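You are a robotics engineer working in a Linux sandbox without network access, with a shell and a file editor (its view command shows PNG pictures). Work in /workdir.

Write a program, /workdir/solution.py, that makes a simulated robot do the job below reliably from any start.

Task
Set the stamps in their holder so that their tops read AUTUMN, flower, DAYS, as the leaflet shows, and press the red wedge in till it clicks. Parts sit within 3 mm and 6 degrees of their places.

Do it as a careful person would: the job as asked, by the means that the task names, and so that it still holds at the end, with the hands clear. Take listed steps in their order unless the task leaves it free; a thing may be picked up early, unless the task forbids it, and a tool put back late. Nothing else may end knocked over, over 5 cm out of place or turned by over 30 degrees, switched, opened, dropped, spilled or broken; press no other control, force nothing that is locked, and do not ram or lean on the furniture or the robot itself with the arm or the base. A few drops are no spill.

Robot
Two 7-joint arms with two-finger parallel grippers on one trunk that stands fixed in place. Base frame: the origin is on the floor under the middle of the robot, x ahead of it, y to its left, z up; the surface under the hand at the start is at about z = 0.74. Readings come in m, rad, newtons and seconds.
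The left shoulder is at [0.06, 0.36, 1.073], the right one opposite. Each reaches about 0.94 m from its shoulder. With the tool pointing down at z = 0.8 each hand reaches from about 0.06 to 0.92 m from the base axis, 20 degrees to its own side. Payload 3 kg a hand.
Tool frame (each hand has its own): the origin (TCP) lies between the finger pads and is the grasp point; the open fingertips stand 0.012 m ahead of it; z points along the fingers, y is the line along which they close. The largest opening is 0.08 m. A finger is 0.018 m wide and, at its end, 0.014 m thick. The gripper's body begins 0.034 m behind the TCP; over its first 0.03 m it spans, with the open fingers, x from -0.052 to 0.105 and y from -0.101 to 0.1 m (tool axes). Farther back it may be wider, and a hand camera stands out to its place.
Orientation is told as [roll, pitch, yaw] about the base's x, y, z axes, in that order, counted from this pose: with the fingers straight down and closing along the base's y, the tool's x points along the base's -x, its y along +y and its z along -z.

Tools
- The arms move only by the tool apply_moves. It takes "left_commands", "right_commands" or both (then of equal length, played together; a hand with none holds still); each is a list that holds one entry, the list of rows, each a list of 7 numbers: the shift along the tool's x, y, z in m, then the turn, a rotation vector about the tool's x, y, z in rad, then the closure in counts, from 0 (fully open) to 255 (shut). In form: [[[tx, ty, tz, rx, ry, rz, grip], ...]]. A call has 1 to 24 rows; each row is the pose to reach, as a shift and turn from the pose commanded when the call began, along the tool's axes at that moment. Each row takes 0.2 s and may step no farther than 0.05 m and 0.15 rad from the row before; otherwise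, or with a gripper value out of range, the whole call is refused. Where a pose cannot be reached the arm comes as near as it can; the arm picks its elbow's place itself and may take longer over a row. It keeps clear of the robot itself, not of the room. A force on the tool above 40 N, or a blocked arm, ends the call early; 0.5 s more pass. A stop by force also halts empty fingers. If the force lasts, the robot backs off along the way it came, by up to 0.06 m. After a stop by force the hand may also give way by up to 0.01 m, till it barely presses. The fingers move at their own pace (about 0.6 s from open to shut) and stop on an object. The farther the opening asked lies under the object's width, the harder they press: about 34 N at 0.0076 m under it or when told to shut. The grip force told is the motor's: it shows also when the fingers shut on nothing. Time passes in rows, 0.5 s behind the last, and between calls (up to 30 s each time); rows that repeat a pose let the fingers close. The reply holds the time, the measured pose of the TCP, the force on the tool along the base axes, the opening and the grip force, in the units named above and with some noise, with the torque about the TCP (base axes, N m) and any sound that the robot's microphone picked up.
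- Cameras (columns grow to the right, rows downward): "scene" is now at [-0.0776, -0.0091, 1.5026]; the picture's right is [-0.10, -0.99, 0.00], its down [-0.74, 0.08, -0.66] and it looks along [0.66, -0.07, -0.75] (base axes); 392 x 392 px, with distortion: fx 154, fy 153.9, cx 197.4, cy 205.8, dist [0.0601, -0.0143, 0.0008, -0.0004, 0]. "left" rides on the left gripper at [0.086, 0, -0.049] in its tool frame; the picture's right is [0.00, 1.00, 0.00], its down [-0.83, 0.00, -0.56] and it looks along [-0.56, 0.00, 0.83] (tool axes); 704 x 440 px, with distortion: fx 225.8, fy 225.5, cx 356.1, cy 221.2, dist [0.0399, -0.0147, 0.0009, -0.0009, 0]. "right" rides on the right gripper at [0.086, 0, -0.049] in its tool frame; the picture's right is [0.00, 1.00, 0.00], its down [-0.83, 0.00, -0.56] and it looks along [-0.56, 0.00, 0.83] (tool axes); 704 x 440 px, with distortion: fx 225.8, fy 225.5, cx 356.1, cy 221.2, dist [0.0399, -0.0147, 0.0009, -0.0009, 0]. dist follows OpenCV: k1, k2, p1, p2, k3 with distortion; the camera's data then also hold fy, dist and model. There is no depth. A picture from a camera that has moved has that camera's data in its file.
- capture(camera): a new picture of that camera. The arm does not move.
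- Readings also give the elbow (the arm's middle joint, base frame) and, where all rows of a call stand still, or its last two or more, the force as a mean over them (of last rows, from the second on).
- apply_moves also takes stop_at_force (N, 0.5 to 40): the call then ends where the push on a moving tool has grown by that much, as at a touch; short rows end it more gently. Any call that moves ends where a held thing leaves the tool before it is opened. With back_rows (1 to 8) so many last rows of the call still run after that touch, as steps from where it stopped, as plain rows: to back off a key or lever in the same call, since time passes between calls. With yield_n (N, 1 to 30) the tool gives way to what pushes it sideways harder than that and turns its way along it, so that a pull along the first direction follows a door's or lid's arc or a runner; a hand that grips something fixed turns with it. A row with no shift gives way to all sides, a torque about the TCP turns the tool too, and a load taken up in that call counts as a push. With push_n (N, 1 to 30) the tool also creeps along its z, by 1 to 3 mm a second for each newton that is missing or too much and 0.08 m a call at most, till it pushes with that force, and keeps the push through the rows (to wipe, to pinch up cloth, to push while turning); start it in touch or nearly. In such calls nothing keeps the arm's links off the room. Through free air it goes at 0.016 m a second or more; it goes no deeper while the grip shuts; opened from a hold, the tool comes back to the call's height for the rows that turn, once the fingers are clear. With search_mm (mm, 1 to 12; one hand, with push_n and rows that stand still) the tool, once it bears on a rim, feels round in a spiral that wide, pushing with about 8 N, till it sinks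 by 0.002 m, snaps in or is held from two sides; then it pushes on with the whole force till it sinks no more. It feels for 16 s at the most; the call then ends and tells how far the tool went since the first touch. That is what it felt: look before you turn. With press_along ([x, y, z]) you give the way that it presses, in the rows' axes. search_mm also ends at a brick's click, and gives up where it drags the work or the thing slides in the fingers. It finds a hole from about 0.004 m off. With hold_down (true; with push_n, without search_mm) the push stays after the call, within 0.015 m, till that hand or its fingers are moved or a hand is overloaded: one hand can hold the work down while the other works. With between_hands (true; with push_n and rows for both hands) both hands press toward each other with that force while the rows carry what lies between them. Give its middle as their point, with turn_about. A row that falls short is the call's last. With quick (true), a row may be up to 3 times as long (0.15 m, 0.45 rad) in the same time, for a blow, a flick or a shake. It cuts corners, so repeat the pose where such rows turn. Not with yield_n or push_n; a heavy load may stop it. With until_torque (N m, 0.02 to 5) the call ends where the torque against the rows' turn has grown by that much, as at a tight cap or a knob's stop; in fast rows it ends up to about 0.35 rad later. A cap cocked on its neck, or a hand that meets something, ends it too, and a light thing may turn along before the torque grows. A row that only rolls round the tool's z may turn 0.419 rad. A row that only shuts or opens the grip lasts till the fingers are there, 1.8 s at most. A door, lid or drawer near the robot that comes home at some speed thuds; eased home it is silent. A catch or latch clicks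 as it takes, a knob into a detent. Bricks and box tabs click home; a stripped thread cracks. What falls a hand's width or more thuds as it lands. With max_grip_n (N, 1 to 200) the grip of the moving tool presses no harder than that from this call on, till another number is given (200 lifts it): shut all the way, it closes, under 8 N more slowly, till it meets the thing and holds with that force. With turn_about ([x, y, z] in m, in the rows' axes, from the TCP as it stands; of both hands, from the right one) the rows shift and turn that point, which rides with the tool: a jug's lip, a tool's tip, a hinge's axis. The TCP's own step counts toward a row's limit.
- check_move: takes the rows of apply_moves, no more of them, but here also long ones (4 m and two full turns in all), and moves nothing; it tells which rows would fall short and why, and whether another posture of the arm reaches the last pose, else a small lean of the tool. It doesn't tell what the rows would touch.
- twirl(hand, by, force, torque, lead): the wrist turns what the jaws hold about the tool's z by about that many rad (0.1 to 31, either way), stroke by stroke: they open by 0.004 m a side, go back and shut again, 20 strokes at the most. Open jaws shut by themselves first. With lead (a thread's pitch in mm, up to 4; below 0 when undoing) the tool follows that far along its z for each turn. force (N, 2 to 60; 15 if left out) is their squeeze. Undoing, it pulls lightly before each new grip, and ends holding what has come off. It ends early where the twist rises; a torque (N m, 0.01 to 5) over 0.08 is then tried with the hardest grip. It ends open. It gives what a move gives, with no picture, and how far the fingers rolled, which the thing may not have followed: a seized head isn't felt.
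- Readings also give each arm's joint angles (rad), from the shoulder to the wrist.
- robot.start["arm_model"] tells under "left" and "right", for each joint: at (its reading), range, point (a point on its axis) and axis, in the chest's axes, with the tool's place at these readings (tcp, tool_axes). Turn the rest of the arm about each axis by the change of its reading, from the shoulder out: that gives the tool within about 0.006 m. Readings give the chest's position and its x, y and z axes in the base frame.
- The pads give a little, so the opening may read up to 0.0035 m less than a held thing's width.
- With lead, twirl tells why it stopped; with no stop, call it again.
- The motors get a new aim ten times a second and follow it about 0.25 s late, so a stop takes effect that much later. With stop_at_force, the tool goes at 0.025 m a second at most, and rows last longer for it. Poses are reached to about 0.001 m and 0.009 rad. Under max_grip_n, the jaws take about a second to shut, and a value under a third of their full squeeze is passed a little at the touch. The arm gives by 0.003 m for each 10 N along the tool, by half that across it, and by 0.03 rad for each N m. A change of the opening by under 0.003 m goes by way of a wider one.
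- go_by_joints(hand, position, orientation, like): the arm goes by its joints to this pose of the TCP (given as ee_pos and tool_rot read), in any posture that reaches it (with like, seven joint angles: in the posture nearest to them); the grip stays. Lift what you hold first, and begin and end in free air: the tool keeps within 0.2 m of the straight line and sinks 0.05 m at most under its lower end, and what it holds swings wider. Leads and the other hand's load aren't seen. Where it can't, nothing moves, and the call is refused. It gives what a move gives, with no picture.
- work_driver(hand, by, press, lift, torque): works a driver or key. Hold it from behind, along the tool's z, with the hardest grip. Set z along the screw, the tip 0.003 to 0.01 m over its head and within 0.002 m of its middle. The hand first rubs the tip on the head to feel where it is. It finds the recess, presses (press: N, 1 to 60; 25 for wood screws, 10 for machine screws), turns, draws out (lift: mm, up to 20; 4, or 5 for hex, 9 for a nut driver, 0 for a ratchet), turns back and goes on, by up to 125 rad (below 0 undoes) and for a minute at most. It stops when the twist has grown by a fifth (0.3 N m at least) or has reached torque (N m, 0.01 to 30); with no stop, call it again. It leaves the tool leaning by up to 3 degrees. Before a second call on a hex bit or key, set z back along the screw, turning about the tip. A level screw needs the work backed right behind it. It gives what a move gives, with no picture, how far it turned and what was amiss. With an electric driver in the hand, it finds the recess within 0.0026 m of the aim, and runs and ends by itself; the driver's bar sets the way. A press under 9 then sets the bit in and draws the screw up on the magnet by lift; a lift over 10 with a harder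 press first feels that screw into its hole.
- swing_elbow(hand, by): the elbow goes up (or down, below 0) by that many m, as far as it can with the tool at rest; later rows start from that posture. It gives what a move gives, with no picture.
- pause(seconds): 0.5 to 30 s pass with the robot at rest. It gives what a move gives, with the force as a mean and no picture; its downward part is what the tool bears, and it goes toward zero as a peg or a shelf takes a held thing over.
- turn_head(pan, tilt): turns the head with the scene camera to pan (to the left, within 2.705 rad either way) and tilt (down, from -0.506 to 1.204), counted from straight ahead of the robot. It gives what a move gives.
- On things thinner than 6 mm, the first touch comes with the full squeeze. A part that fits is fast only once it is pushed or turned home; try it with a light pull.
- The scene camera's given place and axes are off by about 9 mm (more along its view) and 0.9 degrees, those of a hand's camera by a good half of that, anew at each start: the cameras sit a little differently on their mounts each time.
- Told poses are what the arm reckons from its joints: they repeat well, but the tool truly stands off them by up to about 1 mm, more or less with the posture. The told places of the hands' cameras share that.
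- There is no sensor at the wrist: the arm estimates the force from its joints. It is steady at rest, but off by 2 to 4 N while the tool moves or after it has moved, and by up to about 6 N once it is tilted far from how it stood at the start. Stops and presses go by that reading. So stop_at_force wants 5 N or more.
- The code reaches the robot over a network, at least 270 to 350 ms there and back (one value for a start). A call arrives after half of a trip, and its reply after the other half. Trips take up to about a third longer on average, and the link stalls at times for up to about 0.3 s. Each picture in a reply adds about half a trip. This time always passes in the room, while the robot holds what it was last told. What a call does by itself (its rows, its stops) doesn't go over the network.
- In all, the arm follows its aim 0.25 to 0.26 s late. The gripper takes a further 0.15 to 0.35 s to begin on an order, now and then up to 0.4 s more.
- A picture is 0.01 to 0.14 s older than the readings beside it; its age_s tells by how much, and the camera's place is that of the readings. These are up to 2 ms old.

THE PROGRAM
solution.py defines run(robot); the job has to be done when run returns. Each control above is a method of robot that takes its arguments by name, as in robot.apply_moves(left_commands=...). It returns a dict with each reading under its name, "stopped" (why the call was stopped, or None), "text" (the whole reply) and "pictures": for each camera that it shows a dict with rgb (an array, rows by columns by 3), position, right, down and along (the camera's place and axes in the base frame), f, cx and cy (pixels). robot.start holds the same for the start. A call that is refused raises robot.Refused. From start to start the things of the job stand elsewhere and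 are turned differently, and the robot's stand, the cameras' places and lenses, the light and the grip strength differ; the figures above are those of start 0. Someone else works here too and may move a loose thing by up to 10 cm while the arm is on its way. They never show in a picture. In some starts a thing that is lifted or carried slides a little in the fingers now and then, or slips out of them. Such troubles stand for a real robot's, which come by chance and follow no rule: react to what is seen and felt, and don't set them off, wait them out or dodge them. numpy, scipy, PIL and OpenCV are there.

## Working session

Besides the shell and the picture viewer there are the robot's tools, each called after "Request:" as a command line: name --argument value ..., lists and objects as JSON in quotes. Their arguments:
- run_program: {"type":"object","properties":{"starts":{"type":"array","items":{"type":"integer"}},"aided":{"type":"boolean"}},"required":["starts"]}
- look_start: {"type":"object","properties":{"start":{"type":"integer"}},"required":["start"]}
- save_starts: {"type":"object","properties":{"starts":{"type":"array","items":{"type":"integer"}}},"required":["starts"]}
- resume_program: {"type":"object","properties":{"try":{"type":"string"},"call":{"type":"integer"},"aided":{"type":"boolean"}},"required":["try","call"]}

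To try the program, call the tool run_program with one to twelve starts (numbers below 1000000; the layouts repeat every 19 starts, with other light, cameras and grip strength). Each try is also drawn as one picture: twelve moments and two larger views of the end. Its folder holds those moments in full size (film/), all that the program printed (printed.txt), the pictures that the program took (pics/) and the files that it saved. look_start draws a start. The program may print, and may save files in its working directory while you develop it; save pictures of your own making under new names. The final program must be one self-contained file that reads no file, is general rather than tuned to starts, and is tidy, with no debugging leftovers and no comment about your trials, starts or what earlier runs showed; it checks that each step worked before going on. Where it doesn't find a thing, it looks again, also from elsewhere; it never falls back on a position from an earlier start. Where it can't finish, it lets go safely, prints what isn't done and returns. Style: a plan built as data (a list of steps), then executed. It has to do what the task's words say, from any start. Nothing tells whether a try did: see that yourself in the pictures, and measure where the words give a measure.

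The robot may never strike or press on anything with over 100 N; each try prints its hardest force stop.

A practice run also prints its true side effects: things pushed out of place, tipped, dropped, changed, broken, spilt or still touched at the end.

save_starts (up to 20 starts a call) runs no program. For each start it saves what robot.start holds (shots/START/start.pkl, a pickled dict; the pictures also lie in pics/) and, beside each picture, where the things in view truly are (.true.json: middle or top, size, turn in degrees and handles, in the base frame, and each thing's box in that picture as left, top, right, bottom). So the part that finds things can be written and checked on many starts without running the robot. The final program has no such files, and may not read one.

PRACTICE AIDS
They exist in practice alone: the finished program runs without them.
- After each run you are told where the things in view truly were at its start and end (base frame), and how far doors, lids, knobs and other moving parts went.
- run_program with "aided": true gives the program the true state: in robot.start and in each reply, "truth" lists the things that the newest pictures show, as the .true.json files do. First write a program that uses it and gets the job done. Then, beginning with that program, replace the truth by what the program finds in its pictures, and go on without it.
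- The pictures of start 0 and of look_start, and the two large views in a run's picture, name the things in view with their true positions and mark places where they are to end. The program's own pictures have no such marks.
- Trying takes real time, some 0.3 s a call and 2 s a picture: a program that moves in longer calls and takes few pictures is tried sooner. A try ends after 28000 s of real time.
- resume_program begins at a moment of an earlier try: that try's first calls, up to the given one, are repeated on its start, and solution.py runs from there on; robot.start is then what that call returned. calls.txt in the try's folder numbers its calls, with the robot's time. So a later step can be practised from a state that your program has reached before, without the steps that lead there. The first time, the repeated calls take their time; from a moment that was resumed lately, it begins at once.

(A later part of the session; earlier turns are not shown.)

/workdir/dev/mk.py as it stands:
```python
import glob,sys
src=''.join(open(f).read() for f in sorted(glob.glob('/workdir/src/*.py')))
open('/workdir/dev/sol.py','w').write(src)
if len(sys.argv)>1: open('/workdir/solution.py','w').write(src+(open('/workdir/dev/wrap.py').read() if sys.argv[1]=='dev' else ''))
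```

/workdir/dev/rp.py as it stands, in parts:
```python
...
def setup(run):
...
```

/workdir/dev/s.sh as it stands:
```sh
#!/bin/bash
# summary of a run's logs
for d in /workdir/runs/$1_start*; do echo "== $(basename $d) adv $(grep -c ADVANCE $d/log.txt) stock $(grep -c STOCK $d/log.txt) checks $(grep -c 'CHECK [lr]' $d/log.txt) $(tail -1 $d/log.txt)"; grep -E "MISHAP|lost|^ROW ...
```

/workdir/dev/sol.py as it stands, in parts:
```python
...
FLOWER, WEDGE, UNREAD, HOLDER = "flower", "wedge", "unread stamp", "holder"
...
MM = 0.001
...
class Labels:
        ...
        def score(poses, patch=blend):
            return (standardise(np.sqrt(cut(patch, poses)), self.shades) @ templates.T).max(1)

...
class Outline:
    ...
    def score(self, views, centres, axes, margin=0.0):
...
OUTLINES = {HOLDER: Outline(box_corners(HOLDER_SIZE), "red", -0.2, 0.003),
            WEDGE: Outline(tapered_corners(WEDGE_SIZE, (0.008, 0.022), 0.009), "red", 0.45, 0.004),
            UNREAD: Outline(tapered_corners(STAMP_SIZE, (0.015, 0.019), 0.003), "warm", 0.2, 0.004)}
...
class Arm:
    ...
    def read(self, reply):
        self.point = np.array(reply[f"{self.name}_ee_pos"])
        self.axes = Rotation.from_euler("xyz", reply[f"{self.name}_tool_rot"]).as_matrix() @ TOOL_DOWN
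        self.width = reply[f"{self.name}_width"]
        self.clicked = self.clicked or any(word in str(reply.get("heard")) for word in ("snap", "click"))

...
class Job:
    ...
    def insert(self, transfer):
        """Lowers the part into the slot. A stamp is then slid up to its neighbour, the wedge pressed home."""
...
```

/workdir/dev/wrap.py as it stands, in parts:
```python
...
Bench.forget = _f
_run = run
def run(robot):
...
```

Request:
run_program --starts '[19,20,22,24,30,37]' --aided true

```text
start 19: the program ran to its end; ended at 695 s after 398 calls; force stops 0; side effects: none; picture: runs/008_start19/film.png
truly, at the start (base frame, m): letter a stamp middle [0.78, 0.281, 0.776], turned 69.0 degrees; letter a stamp middle [0.565, 0.006, 0.776], turned 122.0 degrees; letter d stamp middle [0.468, -0.113, 0.749], turned 81.0 degrees; letter m stamp middle [0.771, 0.242, 0.776], turned 151.0 degrees; letter n stamp middle [0.826, -0.112, 0.776], turned 147.0 degrees; letter s stamp middle [0.785, -0.232, 0.776], turned -163.0 degrees; letter t stamp middle [0.612, -0.09, 0.776], turned -39.0 degrees; letter u stamp middle [0.844, -0.043, 0.776], turned 74.0 degrees; letter u stamp middle [0.785, -0.286, 0.776], turned -60.0 degrees; letter y stamp middle [0.818, -0.19, 0.776], turned 89.0 degrees; flower stamp middle [0.745, -0.389, 0.749], turned 80.0 degrees; locking wedge middle [0.663, -0.075, 0.776], turned -121.0 degrees; letter o stamp middle [0.58, 0.13, 0.776], turned -104.0 degrees; letter e stamp middle [0.635, 0.24, 0.776], turned -98.0 degrees; letter r stamp middle [0.69, -0.17, 0.776], turned -81.0 degrees; stamp project board middle [0.68, -0.02, 0.755], turned -90.0 degrees
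truly, at the end (base frame, m): letter a stamp middle [0.755, 0.078, 0.78], turned -90.0 degrees; letter a stamp middle [0.755, -0.066, 0.78], turned -90.0 degrees; letter d stamp middle [0.755, -0.048, 0.78], turned -90.0 degrees; letter m stamp middle [0.755, 0.006, 0.78], turned -90.0 degrees; letter n stamp middle [0.755, -0.012, 0.78], turned -90.0 degrees; letter s stamp middle [0.755, -0.104, 0.78], turned -89.0 degrees; letter t stamp middle [0.755, 0.042, 0.78], turned -90.0 degrees; letter u stamp middle [0.755, 0.06, 0.78], turned -90.0 degrees; letter u stamp middle [0.755, 0.024, 0.78], turned -90.0 degrees; letter y stamp middle [0.755, -0.084, 0.78], turned -91.0 degrees; flower stamp middle [0.755, -0.03, 0.78], turned -90.0 degrees; locking wedge middle [0.755, -0.12, 0.783], turned -90.0 degrees; cloth middle [0.674, 0.483, 0.746], its own corners [[0.536, 0.585, 0.743], [0.535, 0.378, 0.745], [0.825, 0.403, 0.741], [0.812, 0.541, 0.741]], 59% lying open; letter e stamp middle [0.635, 0.24, 0.776], turned -98.0 degrees
The stamps are set and the wedge has clicked.

start 20: the program ran to its end; ended at 614 s after 354 calls; force stops 0; side effects: none; picture: runs/008_start20/film.png
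truly, at the start (base frame, m): letter a stamp middle [0.557, 0.215, 0.776], turned 126.0 degrees; letter a stamp middle [0.814, -0.061, 0.776], turned -74.0 degrees; letter d stamp middle [0.671, 0.064, 0.776], turned -177.0 degrees; letter m stamp middle [0.644, -0.031, 0.776], turned -147.0 degrees; letter n stamp middle [0.696, -0.078, 0.776], turned -42.0 degrees; letter s stamp middle [0.823, 0.007, 0.776], turned 144.0 degrees; letter t stamp middle [0.794, -0.299, 0.776], turned 117.0 degrees; letter u stamp middle [0.653, -0.248, 0.776], turned 28.0 degrees; letter u stamp middle [0.533, -0.252, 0.776], turned 26.0 degrees; letter y stamp middle [0.555, -0.081, 0.776], turned -9.0 degrees; flower stamp middle [0.676, -0.357, 0.776], turned 115.0 degrees; locking wedge middle [0.586, 0.012, 0.776], turned 68.0 degrees; letter o stamp middle [0.58, 0.13, 0.776], turned -104.0 degrees; letter r stamp middle [0.69, -0.17, 0.776], turned -81.0 degrees; letter e stamp middle [0.635, 0.24, 0.776], turned -98.0 degrees; stamp project board middle [0.68, -0.02, 0.755], turned -90.0 degrees
truly, at the end (base frame, m): letter a stamp middle [0.755, -0.067, 0.78], turned -90.0 degrees; letter a stamp middle [0.755, 0.078, 0.78], turned -90.0 degrees; letter d stamp middle [0.755, -0.049, 0.78], turned -90.0 degrees; letter m stamp middle [0.755, 0.006, 0.78], turned -90.0 degrees; letter n stamp middle [0.756, -0.012, 0.78], turned -90.0 degrees; letter s stamp middle [0.756, -0.103, 0.78], turned -90.0 degrees; letter t stamp middle [0.755, 0.042, 0.78], turned -90.0 degrees; letter u stamp middle [0.755, 0.06, 0.78], turned -90.0 degrees; letter u stamp middle [0.756, 0.024, 0.78], turned -90.0 degrees; letter y stamp middle [0.755, -0.085, 0.78], turned -90.0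 degrees; flower stamp middle [0.755, -0.03, 0.78], turned 90.0 degrees; locking wedge middle [0.755, -0.119, 0.783], turned 91.0 degrees; cloth middle [0.674, 0.483, 0.746], its own corners [[0.536, 0.586, 0.743], [0.535, 0.378, 0.745], [0.825, 0.403, 0.741], [0.811, 0.542, 0.741]], 59% lying open; letter e stamp middle [0.635, 0.24, 0.776], turned -98.0 degrees
The stamps are set and the wedge has clicked.

start 22: the program ran to its end; ended at 947 s after 572 calls; force stops 0; side effects: none; picture: runs/008_start22/film.png
truly, at the start (base frame, m): letter a stamp middle [0.574, 0.178, 0.776], turned 38.0 degrees; letter a stamp middle [0.69, -0.006, 0.776], turned -52.0 degrees; letter d stamp middle [0.854, 0.014, 0.776], turned 86.0 degrees; letter m stamp middle [0.513, 0.048, 0.751], turned -80.0 degrees; letter n stamp middle [0.669, -0.06, 0.776], turned 43.0 degrees; letter s stamp middle [0.782, -0.257, 0.776], turned -178.0 degrees; letter t stamp middle [0.61, -0.208, 0.776], turned -154.0 degrees; letter u stamp middle [0.591, -0.106, 0.776], turned 80.0 degrees; letter u stamp middle [0.751, -0.372, 0.749], turned 145.0 degrees; letter y stamp middle [0.537, -0.019, 0.758], turned 90.0 degrees; flower stamp middle [0.723, 0.045, 0.776], turned -69.0 degrees; locking wedge middle [0.766, -0.306, 0.776], turned -148.0 degrees; letter e stamp middle [0.685, 0.29, 0.776], turned -98.0 degrees; letter r stamp middle [0.74, -0.12, 0.776], turned -81.0 degrees; letter o stamp middle [0.63, 0.18, 0.776], turned -104.0 degrees; stamp project board middle [0.73, 0.03, 0.755], turned -90.0 degrees
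truly, at the end (base frame, m): letter a stamp middle [0.574, 0.178, 0.776], turned 38.0 degrees; letter a stamp middle [0.806, 0.128, 0.78], turned -90.0 degrees; letter d stamp middle [0.587, 0.09, 0.776], turned 90.0 degrees; letter m stamp middle [0.806, 0.056, 0.78], turned -90.0 degrees; letter n stamp middle [0.806, 0.038, 0.78], turned 90.0 degrees; letter s stamp middle [0.782, -0.257, 0.776], turned -178.0 degrees; letter t stamp middle [0.805, 0.092, 0.78], turned -90.0 degrees; letter u stamp middle [0.806, 0.11, 0.78], turned -90.0 degrees; letter u stamp middle [0.806, 0.074, 0.78], turned -90.0 degrees; letter y stamp middle [0.537, -0.019, 0.758], turned 90.0 degrees; flower stamp middle [0.806, 0.019, 0.78], turned -90.0 degrees; locking wedge middle [0.766, -0.306, 0.776], turned -148.0 degrees
Stopped: the D won't go to its place. Not done: set stamp 8, D; set stamp 9, A; set stamp 10, Y; set stamp 11, S; check the row; press the wedge in; take the hands clear.

start 24: the program ran to its end; ended at 540 s after 322 calls; force stops 0; side effects: none; picture: runs/008_start24/film.png
truly, at the start (base frame, m): letter a stamp middle [0.754, -0.145, 0.776], turned -133.0 degrees; letter a stamp middle [0.66, -0.133, 0.776], turned 62.0 degrees; letter d stamp middle [0.573, -0.162, 0.776], turned -61.0 degrees; letter m stamp middle [0.757, 0.139, 0.776], turned 86.0 degrees; letter n stamp middle [0.692, -0.06, 0.776], turned -15.0 degrees; letter s stamp middle [0.673, -0.324, 0.776], turned -119.0 degrees; letter t stamp middle [0.736, -0.028, 0.776], turned -139.0 degrees; letter u stamp middle [0.567, -0.301, 0.776], turned -60.0 degrees; letter u stamp middle [0.798, -0.231, 0.776], turned 139.0 degrees; letter y stamp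 middle [0.676, -0.389, 0.776], turned 63.0 degrees; flower stamp middle [0.85, -0.036, 0.776], turned 111.0 degrees; locking wedge middle [0.878, -0.111, 0.776], turned -164.0 degrees; letter r stamp middle [0.74, -0.22, 0.776], turned -81.0 degrees; letter o stamp middle [0.63, 0.08, 0.776], turned -104.0 degrees; letter e stamp middle [0.685, 0.19, 0.776], turned -98.0 degrees; stamp project board middle [0.73, -0.07, 0.755], turned -90.0 degrees
truly, at the end (base frame, m): letter a stamp middle [0.805, 0.025, 0.78], turned -90.0 degrees; letter a stamp middle [0.609, -0.079, 0.776], turned -30.0 degrees; letter d stamp middle [0.573, -0.162, 0.776], turned -61.0 degrees; letter m stamp middle [0.757, 0.139, 0.776], turned 87.0 degrees; letter n stamp middle [0.692, -0.06, 0.776], turned -15.0 degrees; letter s stamp middle [0.673, -0.324, 0.776], turned -119.0 degrees; letter t stamp middle [0.736, -0.028, 0.776], turned -139.0 degrees; letter u stamp middle [0.567, -0.301, 0.776], turned -60.0 degrees; letter u stamp middle [0.798, -0.231, 0.776], turned 139.0 degrees; flower stamp middle [0.85, -0.036, 0.776], turned 112.0 degrees; locking wedge middle [0.878, -0.111, 0.776], turned -163.0 degrees
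Stopped: the A won't go to its place. Not done: set stamp 1, A; set stamp 2, U; set stamp 3, T; set stamp 4, U; set stamp 5, M; set stamp 6, N; set stamp 7, flower; set stamp 8, D; set stamp 9, A; set stamp 10, Y; set stamp 11, S; check the row; press the wedge in; take the hands clear.

start 30: the program ran to its end; ended at 612 s after 367 calls; force stops 0; side effects: none; picture: runs/008_start30/film.png
truly, at the start (base frame, m): letter a stamp middle [0.553, 0.328, 0.776], turned 113.0 degrees; letter a stamp middle [0.591, 0.298, 0.776], turned 171.0 degrees; letter d stamp middle [0.784, 0.239, 0.776], turned 157.0 degrees; letter m stamp middle [0.589, 0.16, 0.776], turned -103.0 degrees; letter n stamp middle [0.796, 0.131, 0.776], turned -168.0 degrees; letter s stamp middle [0.538, 0.093, 0.776], turned 57.0 degrees; letter t stamp middle [0.615, 0.122, 0.776], turned 66.0 degrees; letter u stamp middle [0.531, 0.049, 0.776], turned 3.0 degrees; letter u stamp middle [0.71, 0.147, 0.776], turned -40.0 degrees; letter y stamp middle [0.798, -0.074, 0.776], turned 172.0 degrees; flower stamp middle [0.783, -0.225, 0.776], turned 84.0 degrees; locking wedge middle [0.548, -0.077, 0.776], turned -163.0 degrees; letter e stamp middle [0.635, 0.34, 0.776], turned -98.0 degrees; letter o stamp middle [0.58, 0.23, 0.776], turned -104.0 degrees; letter r stamp middle [0.69, -0.07, 0.776], turned -81.0 degrees; stamp project board middle [0.68, 0.08, 0.755], turned -90.0 degrees
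truly, at the end (base frame, m): letter a stamp middle [0.755, 0.033, 0.78], turned -90.0 degrees; letter a stamp middle [0.756, 0.178, 0.78], turned -90.0 degrees; letter d stamp middle [0.755, 0.051, 0.78], turned -90.0 degrees; letter m stamp middle [0.756, 0.106, 0.78], turned -90.0 degrees; letter n stamp middle [0.756, 0.088, 0.78], turned -90.0 degrees; letter s stamp middle [0.755, -0.004, 0.78], turned -92.0 degrees; letter t stamp middle [0.756, 0.142, 0.78], turned -90.0 degrees; letter u stamp middle [0.756, 0.124, 0.78], turned -90.0 degrees; letter u stamp middle [0.756, 0.16, 0.78], turned -90.0 degrees; letter y stamp middle [0.755, 0.015, 0.78], turned -90.0 degrees; flower stamp middle [0.756, 0.069, 0.78], turned 90.0 degrees; locking wedge middle [0.755, -0.019, 0.783], turned -92.0 degrees; letter e stamp middle [0.635, 0.34, 0.776], turned -98.0 degrees; letter o stamp middle [0.58, 0.23, 0.776], turned -104.0 degrees; cloth middle [0.674, 0.583, 0.746], its own corners [[0.536, 0.686, 0.743], [0.535, 0.478, 0.745], [0.825, 0.503, 0.741], [0.811, 0.642, 0.741]], 59% lying open
Trying again: the right arm fell short
The stamps are set and the wedge has clicked.

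start 37: the program ran to its end; ended at 583 s after 317 calls; force stops 0; side effects: none; picture: runs/008_start37/film.png
truly, at the start (base frame, m): letter a stamp middle [0.809, 0.286, 0.776], turned -15.0 degrees; letter a stamp middle [0.856, 0.05, 0.776], turned -17.0 degrees; letter d stamp middle [0.65, -0.057, 0.776], turned -178.0 degrees; letter m stamp middle [0.684, -0.035, 0.776], turned -159.0 degrees; letter n stamp middle [0.688, 0.325, 0.776], turned -89.0 degrees; letter s stamp middle [0.605, 0.06, 0.776], turned 43.0 degrees; letter t stamp middle [0.594, -0.007, 0.776], turned 159.0 degrees; letter u stamp middle [0.765, -0.206, 0.776], turned 81.0 degrees; letter u stamp middle [0.672, 0.055, 0.776], turned 46.0 degrees; letter y stamp middle [0.608, -0.059, 0.776], turned -2.0 degrees; flower stamp middle [0.688, -0.382, 0.749], turned 134.0 degrees; locking wedge middle [0.786, -0.277, 0.776], turned -38.0 degrees; letter r stamp middle [0.74, -0.12, 0.776], turned -81.0 degrees; letter o stamp middle [0.63, 0.18, 0.776], turned -104.0 degrees; letter e stamp middle [0.685, 0.29, 0.776], turned -98.0 degrees; stamp project board middle [0.73, 0.03, 0.755], turned -90.0 degrees
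truly, at the end (base frame, m): letter a stamp middle [0.805, 0.128, 0.78], turned -90.0 degrees; letter a stamp middle [0.805, -0.016, 0.78], turned -91.0 degrees; letter d stamp middle [0.805, 0.002, 0.78], turned -91.0 degrees; letter m stamp middle [0.805, 0.056, 0.78], turned -90.0 degrees; letter n stamp middle [0.805, 0.038, 0.78], turned -91.0 degrees; letter s stamp middle [0.805, -0.052, 0.78], turned -91.0 degrees; letter t stamp middle [0.805, 0.092, 0.78], turned -90.0 degrees; letter u stamp middle [0.805, 0.074, 0.78], turned -90.0 degrees; letter u stamp middle [0.805, 0.11, 0.78], turned -90.0 degrees; letter y stamp middle [0.805, -0.034, 0.78], turned -91.0 degrees; flower stamp middle [0.805, 0.02, 0.78], turned -91.0 degrees; locking wedge middle [0.786, -0.277, 0.776], turned -38.0 degrees
Stopped: stamp 8, D, is no longer seen in its place. Not done: check the row; press the wedge in; take the hands clear.
```

```bash
cd /workdir && dev/s.sh 008 200 6; echo; grep -v "^    #" runs/008_start24/log.txt | sed -n 17,36p | cut -c1-210
```

```text
== 008_start19 adv 18 stock 1 checks 0 END real 994 cpu 26
  lost U [537.5, -50.7, 776.0] yaw -150 up 1 [true T err [-74.5, 39.3, 0.0] yaw -39.0 tilt 0]
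  lost A [779.5, 281.4, 776.0] yaw 69 up 1 [true M err [8.5, 39.4, 0.0] yaw 151.0 tilt 0]
  lost T [611.7, -91.2, 776.0] yaw -39 up 1 [true wedge err [-51.3, -16.2, 0.0] yaw -121.0 tilt 0]
  lost M [617.2, 39.9, 776.0] yaw -90 up 1 [true A err [77.2, -0.1, 0.0] yaw 0.0 tilt 0]
  lost N [826.0, -111.8, 776.0] yaw 147 up 1 [true Y err [8.0, 78.2, 0.0] yaw 89.0 tilt 0]
  lost flower [539.8, -141.3, 776.0] yaw -180 up 1 [true D err [0.8, -91.3, 0.0] yaw 0.0 tilt 0]
== 008_start20 adv 17 stock 1 checks 0 END real 875 cpu 22
  lost U [538.9, -172.1, 776.0] yaw 0 up 1 [true U err [5.9, 79.9, 0.0] yaw 26.0 tilt 0]
  lost M [644.9, -31.9, 776.0] yaw -147 up 1 [true wedge err [58.9, -43.9, 0.0] yaw 68.0 tilt 0]
  lost N [696.6, -77.0, 776.0] yaw 137 up 1 [true R err [6.6, 93.0, 0.0] yaw -81.0 tilt 0]
  lost A [539.7, 69.6, 776.0] yaw -90 up 1 [true O err [-40.3, -60.4, 0.0] yaw -104.0 tilt 0]
  lost D [671.3, 64.8, 776.0] yaw -177 up 1 [true U err [-83.7, 4.8, -4.0] yaw -90.0 tilt 0]
  lost Y [555.9, -79.7, 776.0] yaw -9 up 1 [true wedge err [-30.1, -91.7, 0.0] yaw 68.0 tilt 0]
== 008_start22 adv 34 stock 1 checks 0 END real 1233 cpu 98
  lost U [588.4, 62.1, 776.0] yaw 180 up 1 [true M err [75.4, 14.1, 25.0] yaw -80.0 tilt 90]
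  lost A [690.7, -4.4, 776.0] yaw -52 up 1 [true flower err [-32.3, -49.4, 0.0] yaw -69.0 tilt 0]
  lost T [610.8, -206.2, 776.0] yaw -154 up 1 [true U err [21.8, -118.2, -51.0] yaw 180.0 tilt 0]
  lost flower [723.8, 46.4, 776.0] yaw 111 up 1 [true N err [-82.2, 9.4, -4.0] yaw 91.0 tilt 0]
  lost U [589.4, -87.9, 776.0] yaw 180 up 1 [true Y err [52.4, -68.9, 18.0] yaw 90.0 tilt 0]
  lost M [588.5, 61.8, 776.0] yaw -180 up 1 [true Y err [51.5, 80.8, 18.0] yaw 90.0 tilt 0]
== 008_start24 adv 20 stock 1 checks 0 END real 765 cpu 21
  lost A [586.6, 12.8, 776.0] yaw -90 up 1 [true O err [-43.4, -67.2, 0.0] yaw -104.0 tilt 0]
  lost A [650.0, 12.9, 776.0] yaw -90 up 1 [true A err [60.0, 0.9, 0.0] yaw -90.0 tilt 0]
  lost A [588.5, 12.5, 776.0] yaw -89 up 1 [true O err [-41.5, -67.5, 0.0] yaw -104.0 tilt 0]
  lost A [803.6, 19.1, 780.0] yaw -90 up 1 [true A err [-0.4, -5.9, 0.0] yaw -90.0 tilt 0]
  lost A [649.2, 12.2, 776.0] yaw -89 up 1 [true A err [59.2, 0.2, 0.0] yaw -90.0 tilt 0]
  lost A [803.7, 19.1, 780.0] yaw -90 up 1 [true A err [-0.3, -4.9, 0.0] yaw -90.0 tilt 0]
== 008_start30 adv 19 stock 1 checks 0 END real 888 cpu 24
  lost U [600.0, 50.5, 776.0] yaw -90 up 1 [true U err [69.0, 1.5, 0.0] yaw 3.0 tilt 0]
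  lost T [615.9, 122.8, 776.0] yaw 66 up 1 [true M err [26.9, -37.2, 0.0] yaw -103.0 tilt 0]
  lost N [538.6, -158.1, 776.0] yaw -0 up 1 [true wedge err [-9.4, -81.1, 0.0] yaw -163.0 tilt 0]
  lost U [600.0, 51.9, 776.0] yaw -90 up 1 [true S err [62.0, -41.1, 0.0] yaw 57.0 tilt 0]
  lost M [589.7, 160.4, 776.0] yaw -102 up 1 [true O err [9.7, -69.6, 0.0] yaw -104.0 tilt 0]
  lost A [591.6, 298.9, 776.0] yaw 172 up 1 [true A err [38.6, -29.1, 0.0] yaw 113.0 tilt 0]
== 008_start37 adv 14 stock 1 checks 0 END real 841 cpu 21
  lost U [672.7, 55.7, 776.0] yaw 46 up 1 [true S err [67.7, -4.3, 0.0] yaw 43.0 tilt 0]
  lost T [595.1, -6.0, 776.0] yaw 159 up 1 [true Y err [-12.9, 53.0, 0.0] yaw -2.0 tilt 0]
  lost M [685.0, -34.0, 776.0] yaw -159 up 1 [true Y err [77.0, 25.0, 0.0] yaw -2.0 tilt 0]
  lost D [652.5, -56.1, 776.0] yaw -178 up 1 [true Y err [44.5, 2.9, 0.0] yaw -2.0 tilt 0]
  lost A [587.1, -0.1, 776.0] yaw -30 up 1 [true Y err [-20.9, 58.9, 0.0] yaw -2.0 tilt 0]
  lost flower [589.0, 120.2, 776.0] yaw -30 up 1 [true S err [-16.0, 60.2, 0.0] yaw 43.0 tilt 0]

   unread stamp [867.1, -24.5, 751.0] yaw 112 up 0 [true flower err [17.1, 11.5, -25.0] yaw 111.0 tilt 0]
ADVANCE 0 A t=45
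  choose A [754.1, -145.2, 776.0] yaw -133 up 1 [true A err [0.1, -0.2, 0.0] yaw -133.0 tilt 0] -> spot right pick [754.1, -145.2, 792.0] 137/0 put [588.7, 11.7, 792.0] 180/0 w0.018 cost 0.4
  choose A [753.9, -145.8, 776.0] yaw -133 up 1 [true A err [-0.1, -0.8, 0.0] yaw -133.0 tilt 0] -> spot right pick [753.9, -145.8, 792.0] 137/0 put [588.7, 11.7, 792.0] 180/0 w0.018 cost 0.3
ADVANCE 0 A t=76
  choose A [659.7, -133.3, 776.0] yaw 62 up 1 [true A err [-0.3, -0.3, 0.0] yaw 62.0 tilt 0] -> spot right pick [659.7, -133.3, 792.0] 152/0 put [608.7, -78.3, 792.0] 60/0 w0.018 cost 0.4
  choose A [659.5, -133.4, 776.0] yaw 63 up 1 [true A err [-0.5, -0.4, 0.0] yaw 62.0 tilt 0] -> spot right pick [659.5, -133.4, 792.0] 153/0 put [608.7, -78.3, 792.0] 60/0 w0.018 cost 0.2
ADVANCE 0 A t=99
  choose A [588.7, 11.7, 776.0] yaw -90 up 1 [true A err [0.7, -0.3, 0.0] yaw -90.0 tilt 0] -> SLOT left pick [588.7, 9.4, 792.0] -90/-20 put [805.7, 16.8, 796.0] -90/-20 w0.022 cost 7.2
  choose A [586.6, 12.8, 776.0] yaw -90 up 1 [true A err [-1.4, 0.8, 0.0] yaw -90.0 tilt 0] -> SLOT left pick [586.6, 10.5, 792.0] -90/-20 put [805.7, 16.8, 796.0] -90/-20 w0.022 cost 6.5
  holder holder [804.3, -78.3, 768.5] yaw -90 up 1 [true holder err [-0.7, -8.3, 0.5] yaw -90.0 tilt 0]
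ADVANCE 0 A t=133
  choose A [803.4, 24.2, 780.0] yaw -89 up 1 [true A err [-1.6, 1.2, 0.0] yaw -90.0 tilt 0] -> spot left pick [803.4, 24.2, 796.0] 1/-20 put [648.7, 11.7, 792.0] 0/-20 w0.018 cost 3.6
  choose A [803.3, 23.9, 780.0] yaw -90 up 1 [true A err [-1.7, 0.9, 0.0] yaw -90.0 tilt 0] -> spot left pick [803.3, 23.9, 796.0] 0/-20 put [648.7, 11.7, 792.0] 0/-20 w0.018 cost 3.4
  lost A [586.6, 12.8, 776.0] yaw -90 up 1 [true O err [-43.4, -67.2, 0.0] yaw -104.0 tilt 0]
ADVANCE 0 A t=159
  choose A [648.7, 11.7, 776.0] yaw -90 up 1 [true A err [-2.3, -0.3, 0.0] yaw -90.0 tilt 0] -> SLOT left pick [648.7, 9.4, 792.0] -90/-20 put [804.3, 16.8, 796.0] -90/-20 w0.022 cost 6.6
  choose A [650.0, 12.9, 776.0] yaw -90 up 1 [true A err [-1.0, 0.9, 0.0] yaw -90.0 tilt 0] -> SLOT left pick [650.0, 10.6, 792.0] -90/-20 put [804.3, 16.8, 796.0] -90/-20 w0.022 cost 6.5
  holder holder [803.9, -78.3, 768.5] yaw -90 up 1 [true holder err [-1.1, -8.3, 0.5] yaw -90.0 tilt 0]
ADVANCE 0 A t=187
```

```bash
cd /workdir && awk '/ADVANCE 7/{c++} c>=1 && c<=4' runs/008_start22/log.txt | grep -v "^    #[0-9]* [0-9p]" | cut -c1-250 | head -24; echo; grep -A12 CHECK_ROW runs/008_start37/log.txt | cut -c1-160; grep "seated 7" runs/008_start37/log.txt
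```

```text
ADVANCE 7 D t=466
  choose D [854.6, 15.4, 776.0] yaw 87 up 1 [true D err [0.6, 1.4, 0.0] yaw 86.0 tilt 0] -> spot left pick [854.6, 15.4, 792.0] -3/-30 put [608.4, 1.1, 792.0] 0/-30 w0.018 cost 3.3
  choose D [854.8, 15.9, 776.0] yaw 86 up 1 [true D err [0.8, 1.9, 0.0] yaw 86.0 tilt 0] -> spot left pick [854.8, 15.9, 792.0] -4/-30 put [608.4, 1.1, 792.0] 0/-30 w0.018 cost 3.1
  lost U [589.4, -87.9, 776.0] yaw 180 up 1 [true Y err [52.4, -68.9, 18.0] yaw 90.0 tilt 0]
  lost M [588.5, 61.8, 776.0] yaw -180 up 1 [true Y err [51.5, 80.8, 18.0] yaw 90.0 tilt 0]
ADVANCE 7 D t=499
  choose D [608.4, 1.1, 776.0] yaw 90 up 1 [true D err [1.4, 1.1, 0.0] yaw 90.0 tilt 0] -> spot left pick [608.4, 1.1, 792.0] 0/0 put [588.8, 91.2, 792.0] 0/0 w0.018 cost 0.1
  choose D [608.5, 1.5, 776.0] yaw 90 up 1 [true D err [1.5, 1.5, 0.0] yaw 90.0 tilt 0] -> spot left pick [608.5, 1.5, 792.0] 0/0 put [588.8, 91.2, 792.0] 0/0 w0.018 cost 0.1
ADVANCE 7 D t=522
  choose D [588.8, 91.2, 776.0] yaw 90 up 1 [true D err [1.8, 0.2, 0.0] yaw 90.0 tilt 0] -> spot left pick [588.8, 91.2, 792.0] 0/0 put [588.8, 91.2, 792.0] 0/0 w0.018 cost 0.1
  choose D [588.1, 92.5, 776.0] yaw 89 up 1 [true D err [1.1, 1.5, 0.0] yaw 90.0 tilt 0] -> spot left pick [588.1, 92.5, 792.0] -1/0 put [588.8, 91.2, 792.0] 0/0 w0.018 cost 0.1
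ADVANCE 7 D t=544
  choose D [588.8, 91.2, 776.0] yaw 90 up 1 [true D err [0.8, 1.2, 0.0] yaw 90.0 tilt 0] -> spot left pick [588.8, 91.2, 792.0] 0/0 put [588.8, 91.2, 792.0] 0/0 w0.018 cost 0.1
  choose D [588.6, 91.6, 776.0] yaw 90 up 1 [true D err [0.6, 1.6, 0.0] yaw 90.0 tilt 0] -> spot left pick [588.6, 91.6, 792.0] 0/0 put [588.8, 91.2, 792.0] 0/0 w0.018 cost 0.1
```

```bash
cd /workdir && sed -i 's/^_run = run$/for _s in PLAN: _s.action = getattr(Job, _s.action.__name__)\n_run = run/' dev/wrap.py && grep -v "^    #" runs/008_start24/log.txt | sed -n 1,17p | cut -c1-130; tail -22 runs/008_start37/log.txt | cut -c1-150; cat > /tmp/t.py <<'E'
import sys; sys.path.insert(0,'/workdir/dev')
from rp import *
for run in sys.argv[1:]:
    rec,P,bench,L=setup(run); n=open(f'/workdir/runs/{run}/log.txt').read().split('STOCK')[0].count(' pic ')
    t=[t for p in P for t in p['truth'] if t['name']=='stamp holder'][0]; h=bench.holder
    views=[p['view'] for p in P[:n]]; sh=np.arange(-12,13,2)*MM; c=np.r_[h.centre[0],t['centre'][1],h.centre[2]]
    print(run,((h.centre-t['centre'])*1e3).round(1),(OUTLINES[HOLDER].score(views,c+np.outer(sh,[0,1,0]),np.tile(h.axes,(len(sh),1,1)))*1000).round().astype(int))
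E
python3 dev/mk.py; python3 /tmp/t.py 008_start24 008_start22 008_start20 008_start30
```

```text
STOCK holder [805.7, -78.3, 768.5] yaw -90 up 1 [true holder err [0.7, -8.3, 0.5] yaw -90.0 tilt 0]
   D [572.6, -162.3, 776.0] yaw -61 up 1 [true D err [-0.4, -0.3, 0.0] yaw -61.0 tilt 0]
   R [739.9, -220.2, 776.0] yaw -81 up 1 [true R err [-0.1, -0.2, 0.0] yaw -81.0 tilt 0]
   A [659.7, -133.3, 776.0] yaw 62 up 1 [true A err [-0.3, -0.3, 0.0] yaw 62.0 tilt 0]
   U [798.0, -231.3, 776.0] yaw 140 up 1 [true U err [-0.0, -0.3, 0.0] yaw 139.0 tilt 0]
   U [567.1, -301.5, 776.0] yaw -60 up 1 [true U err [0.1, -0.5, 0.0] yaw -60.0 tilt 0]
   A [754.1, -145.2, 776.0] yaw -133 up 1 [true A err [0.1, -0.2, 0.0] yaw -133.0 tilt 0]
   E [683.7, 190.6, 776.0] yaw -97 up 1 [true M err [-73.3, 51.6, 0.0] yaw 86.0 tilt 0]
   S [673.1, -324.6, 776.0] yaw -119 up 1 [true S err [0.1, -0.6, 0.0] yaw -119.0 tilt 0]
   T [735.5, -28.0, 776.0] yaw -139 up 1 [true T err [-0.5, 0.0, 0.0] yaw -139.0 tilt 0]
   flower [849.7, -36.2, 776.0] yaw 112 up 1 [true flower err [-0.3, -0.2, 0.0] yaw 111.0 tilt 0]
   Y [676.0, -389.5, 776.0] yaw 63 up 1 [true Y err [0.0, -0.5, 0.0] yaw 63.0 tilt 0]
   M [755.8, 139.7, 776.0] yaw 87 up 1 [true M err [-1.2, 0.7, 0.0] yaw 86.0 tilt 0]
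   N [691.7, -60.3, 776.0] yaw 165 up 1 [true N err [-0.3, -0.3, 0.0] yaw -15.0 tilt 0]
   O [628.6, 80.2, 776.0] yaw 76 up 1 [true O err [-1.4, 0.2, 0.0] yaw -104.0 tilt 0]
   wedge [878.5, -111.1, 776.0] yaw 12 up 1 [true flower err [28.5, -75.1, 0.0] yaw 111.0 tilt 0]
   unread stamp [867.1, -24.5, 751.0] yaw 112 up 0 [true flower err [17.1, 11.5, -25.0] yaw 111.0 tilt 0]
    #298 534s r n1 p[606.1, 61.8, 791.9] r[0.0, -10.0, -137.0] f[0.5, -0.9, 0.0] w21.5 q4,7=1.356,-3.648 
    #299 539s r n20 p[795.1, -47.8, 866.8] r[-0.0, -10.0, 98.0] f[-0.3, 0.9, 0.6] w21.5 q4,7=0.85,-1.669 
    #300 540s r n1 p[805.6, -53.2, 868.1] r[0.0, -10.0, 90.0] f[1.3, 0.4, 0.5] w21.5 q4,7=0.787,-1.527 
    #301 pic 57 {'camera': 'right'}
  holder holder [804.7, 30.5, 768.5] yaw -90 up 1 [true holder err [-0.3, -0.5, 0.5] yaw -90.0 tilt 0]
    #302 542s r n1 p[805.1, -59.9, 867.2] r[0.0, -10.0, 90.0] f[0.9, -0.8, -0.1] w21.5 q4,7=0.829,-1.552 
    #303 546s r n16 F p[805.1, -59.9, 798.6] r[0.0, -10.0, 90.0] f[0.6, -0.1, 0.6] w21.5 q4,7=0.768,-1.55 {'stopped': 'touch'}
    #304 548s r n3 F p[805.1, -50.2, 798.3] r[0.0, -10.0, 90.0] f[0.9, -6.5, 0.1] w21.5 q4,7=0.71,-1.51 
    #305 550s r n1 p[804.7, -51.0, 798.7] r[0.0, -10.0, 90.0] f[1.2, -3.3, 0.3] w31.3 q4,7=0.717,-1.515 
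    #306 551s r n2 p[804.9, -47.4, 870.5] r[0.0, -10.0, 90.0] f[1.3, -1.5, -1.1] w31.3 q4,7=0.77,-1.508 
    #307 pic 58 {'camera': 'right'}
    #308 557s r n19 p[350.6, -500.0, 998.7] r[1.0, -0.0, 0.0] f[-0.7, -0.1, 0.3] w31.3 q4,7=2.782,-1.189 
    #309 562s l n18 p[789.5, 92.8, 860.4] r[-0.0, -17.0, 0.0] f[-1.2, 0.8, 0.4] w31.6 q4,7=1.37,0.904 
    #310 pic 59 {'camera': 'left'}
    #311 568s l n18 p[350.5, 498.9, 1000.2] r[0.0, 0.0, -0.0] f[-1.0, -1.2, 0.5] w31.6 q4,7=2.789,0.246 
    #312 573s r n19 p[789.6, -33.9, 858.6] r[0.0, -17.0, 0.0] f[0.9, -2.5, -0.9] w31.3 q4,7=1.199,-0.03 
    #313 pic 60 {'camera': 'right'}
    #314 576s r n8 p[797.2, -47.0, 859.3] r[0.0, -18.0, 57.0] f[2.0, -1.4, -0.4] w31.3 q4,7=1.162,-1.162 
    #315 pic 61 {'camera': 'right'}
    #316 578s l n1 p[349.3, 499.1, 1000.2] r[0.0, 0.0, -0.0] f[-1.6, -0.1, 0.3] w31.6 q4,7=2.791,0.244 
    #317 583s r n19 p[349.7, -499.3, 999.9] r[0.0, -0.0, 0.0] f[1.2, -0.5, 1.0] w31.3 q4,7=2.779,-1.21 
END real 841 cpu 21
008_start24 [ 0.7 -8.3  0.5] [315 312 316 298 335 370 390 365 313 300 292 299 312]
008_start22 [0.6 0.3 0.5] [316 315 318 330 350 399 430 410 352 313 310 308 333]
008_start20 [ 1.4 -0.9  0.5] [308 305 309 314 335 398 406 361 304 278 297 329 337]
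008_start30 [2.  0.6 0.5] [302 296 266 268 285 353 391 374 327 287 290 311 322]
```

```bash
cd /workdir && grep -E "holder holder|SLOT" runs/008_start22/log.txt | tail -4 | cut -c1-220; cat dev/u4.py | head -40; sed -i 's/np.arange(-12,13,2)/np.arange(-27,28,2)/' /tmp/t.py; python3 /tmp/t.py 008_start24 008_start37 008_start19
```

```text
  holder holder [806.1, 30.3, 768.5] yaw -90 up 1 [true holder err [1.1, -0.7, 0.5] yaw -90.0 tilt 0]
  choose flower [723.1, 46.7, 776.0] yaw 111 up 1 [true flower err [0.1, 1.7, 0.0] yaw -69.0 tilt 0] -> SLOT left pick [723.9, 44.5, 792.0] -69/-20 put [806.0, 18.3, 796.0] -90/-20 w0.022 cost 8.5
  choose flower [723.8, 46.4, 776.0] yaw 111 up 1 [true flower err [0.8, 1.4, 0.0] yaw -69.0 tilt 0] -> SLOT left pick [724.6, 44.2, 792.0] -69/-20 put [806.0, 18.3, 796.0] -90/-20 w0.022 cost 8.5
  holder holder [806.3, 30.3, 768.5] yaw -90 up 1 [true holder err [1.3, -0.7, 0.5] yaw -90.0 tilt 0]
from u2 import *
class Fake:
    start={'chest position':[0,0,1.073]}
    for n,s in (('left',1),('right',-1)): start.update({n+'_ee_pos':[.35,.5*s,1.],n+'_tool_rot':[0,0,0],n+'_width':.08})
Arm.sounds=[]
def mk(s):
    T=truth(s); b=Bench(Part(HOLDER,np.r_[HB(s),.7685],turn(UP,-np.pi/2)))
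    for n,c,yaw,tilt in T:
        ax=turn(UP,np.radians(yaw))
        if tilt:
            h=round((c[2]-.74)*2,3)
            ax=ax@turn([1,0,0],np.pi/2) if h>.021 else turn(UP,np.radians(yaw-90 if n!='wedge' else yaw-40))@LYING[0]
            if FLIP: ax=ax@END_FOR_END
        b.parts.append(Part(n,c.astype(float),ax))
    return b
FLIP=int(sys.argv[1])
for s in ([int(a) for a in sys.argv[2:]] or range(19)):
    b=mk(s); arms=[Arm(Fake,n) for n in SIDES]; P=Planner(b,arms); done=[]; o=[]; t0=time.time()
    for i in range(12):
        pl=b.place(i); w=''
        for k in range(5):
            part=min([p for p in b.parts if p.name==pl.name and p not in done],key=lambda p:p.distance(pl.centre))
            ob=P.obstacle(part,pl,[p for p in b.parts if p not in done and p.name in ROW+[WEDGE]])
            if ob: part=ob; w+='['+ob.name+']'
            t=next(P.transfers(part,None if ob else pl),None)
            if t is None: w+='FAIL'; b.parts.remove(part); b.add(pl); done.append(pl); break
            w+=f"{'' if t.result is pl else '~' if t.result.uprightness==part.uprightness else '^'}{t.arm.name[0]}{np.degrees(t.pick.tilt):.0f}{'' if abs(t.put.tilt-t.pick.tilt)<.01 else '>%.0f'%np.degrees(t.put.tilt)}({t.cost:.0f})"
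            b.parts.remove(part); b.add(t.result)
            if t.result is pl: done.append(pl); break
        o.append(pl.name[0]+':'+w)
    print(s,' '.join(o),'%.0fs'%(time.time()-t0))
008_start24 [ 0.7 -8.3  0.5] [258 264 273 280 282 294 301 312 310 314 309 307 359 386 379 340 302 300
 289 309 312 305 290 266 245 244 251 259]
008_start37 [0.8 0.5 0.5] [269 269 266 273 272 282 293 291 297 288 299 318 351 394 399 338 283 258
 272 293 311 317 307 281 247 229 232 245]
008_start19 [ 1.1 -0.   0.5] [299 292 304 318 311 324 323 326 332 319 337 345 398 437 428 364 305 295
 317 342 347 341 325 295 272 255 259 270]
```

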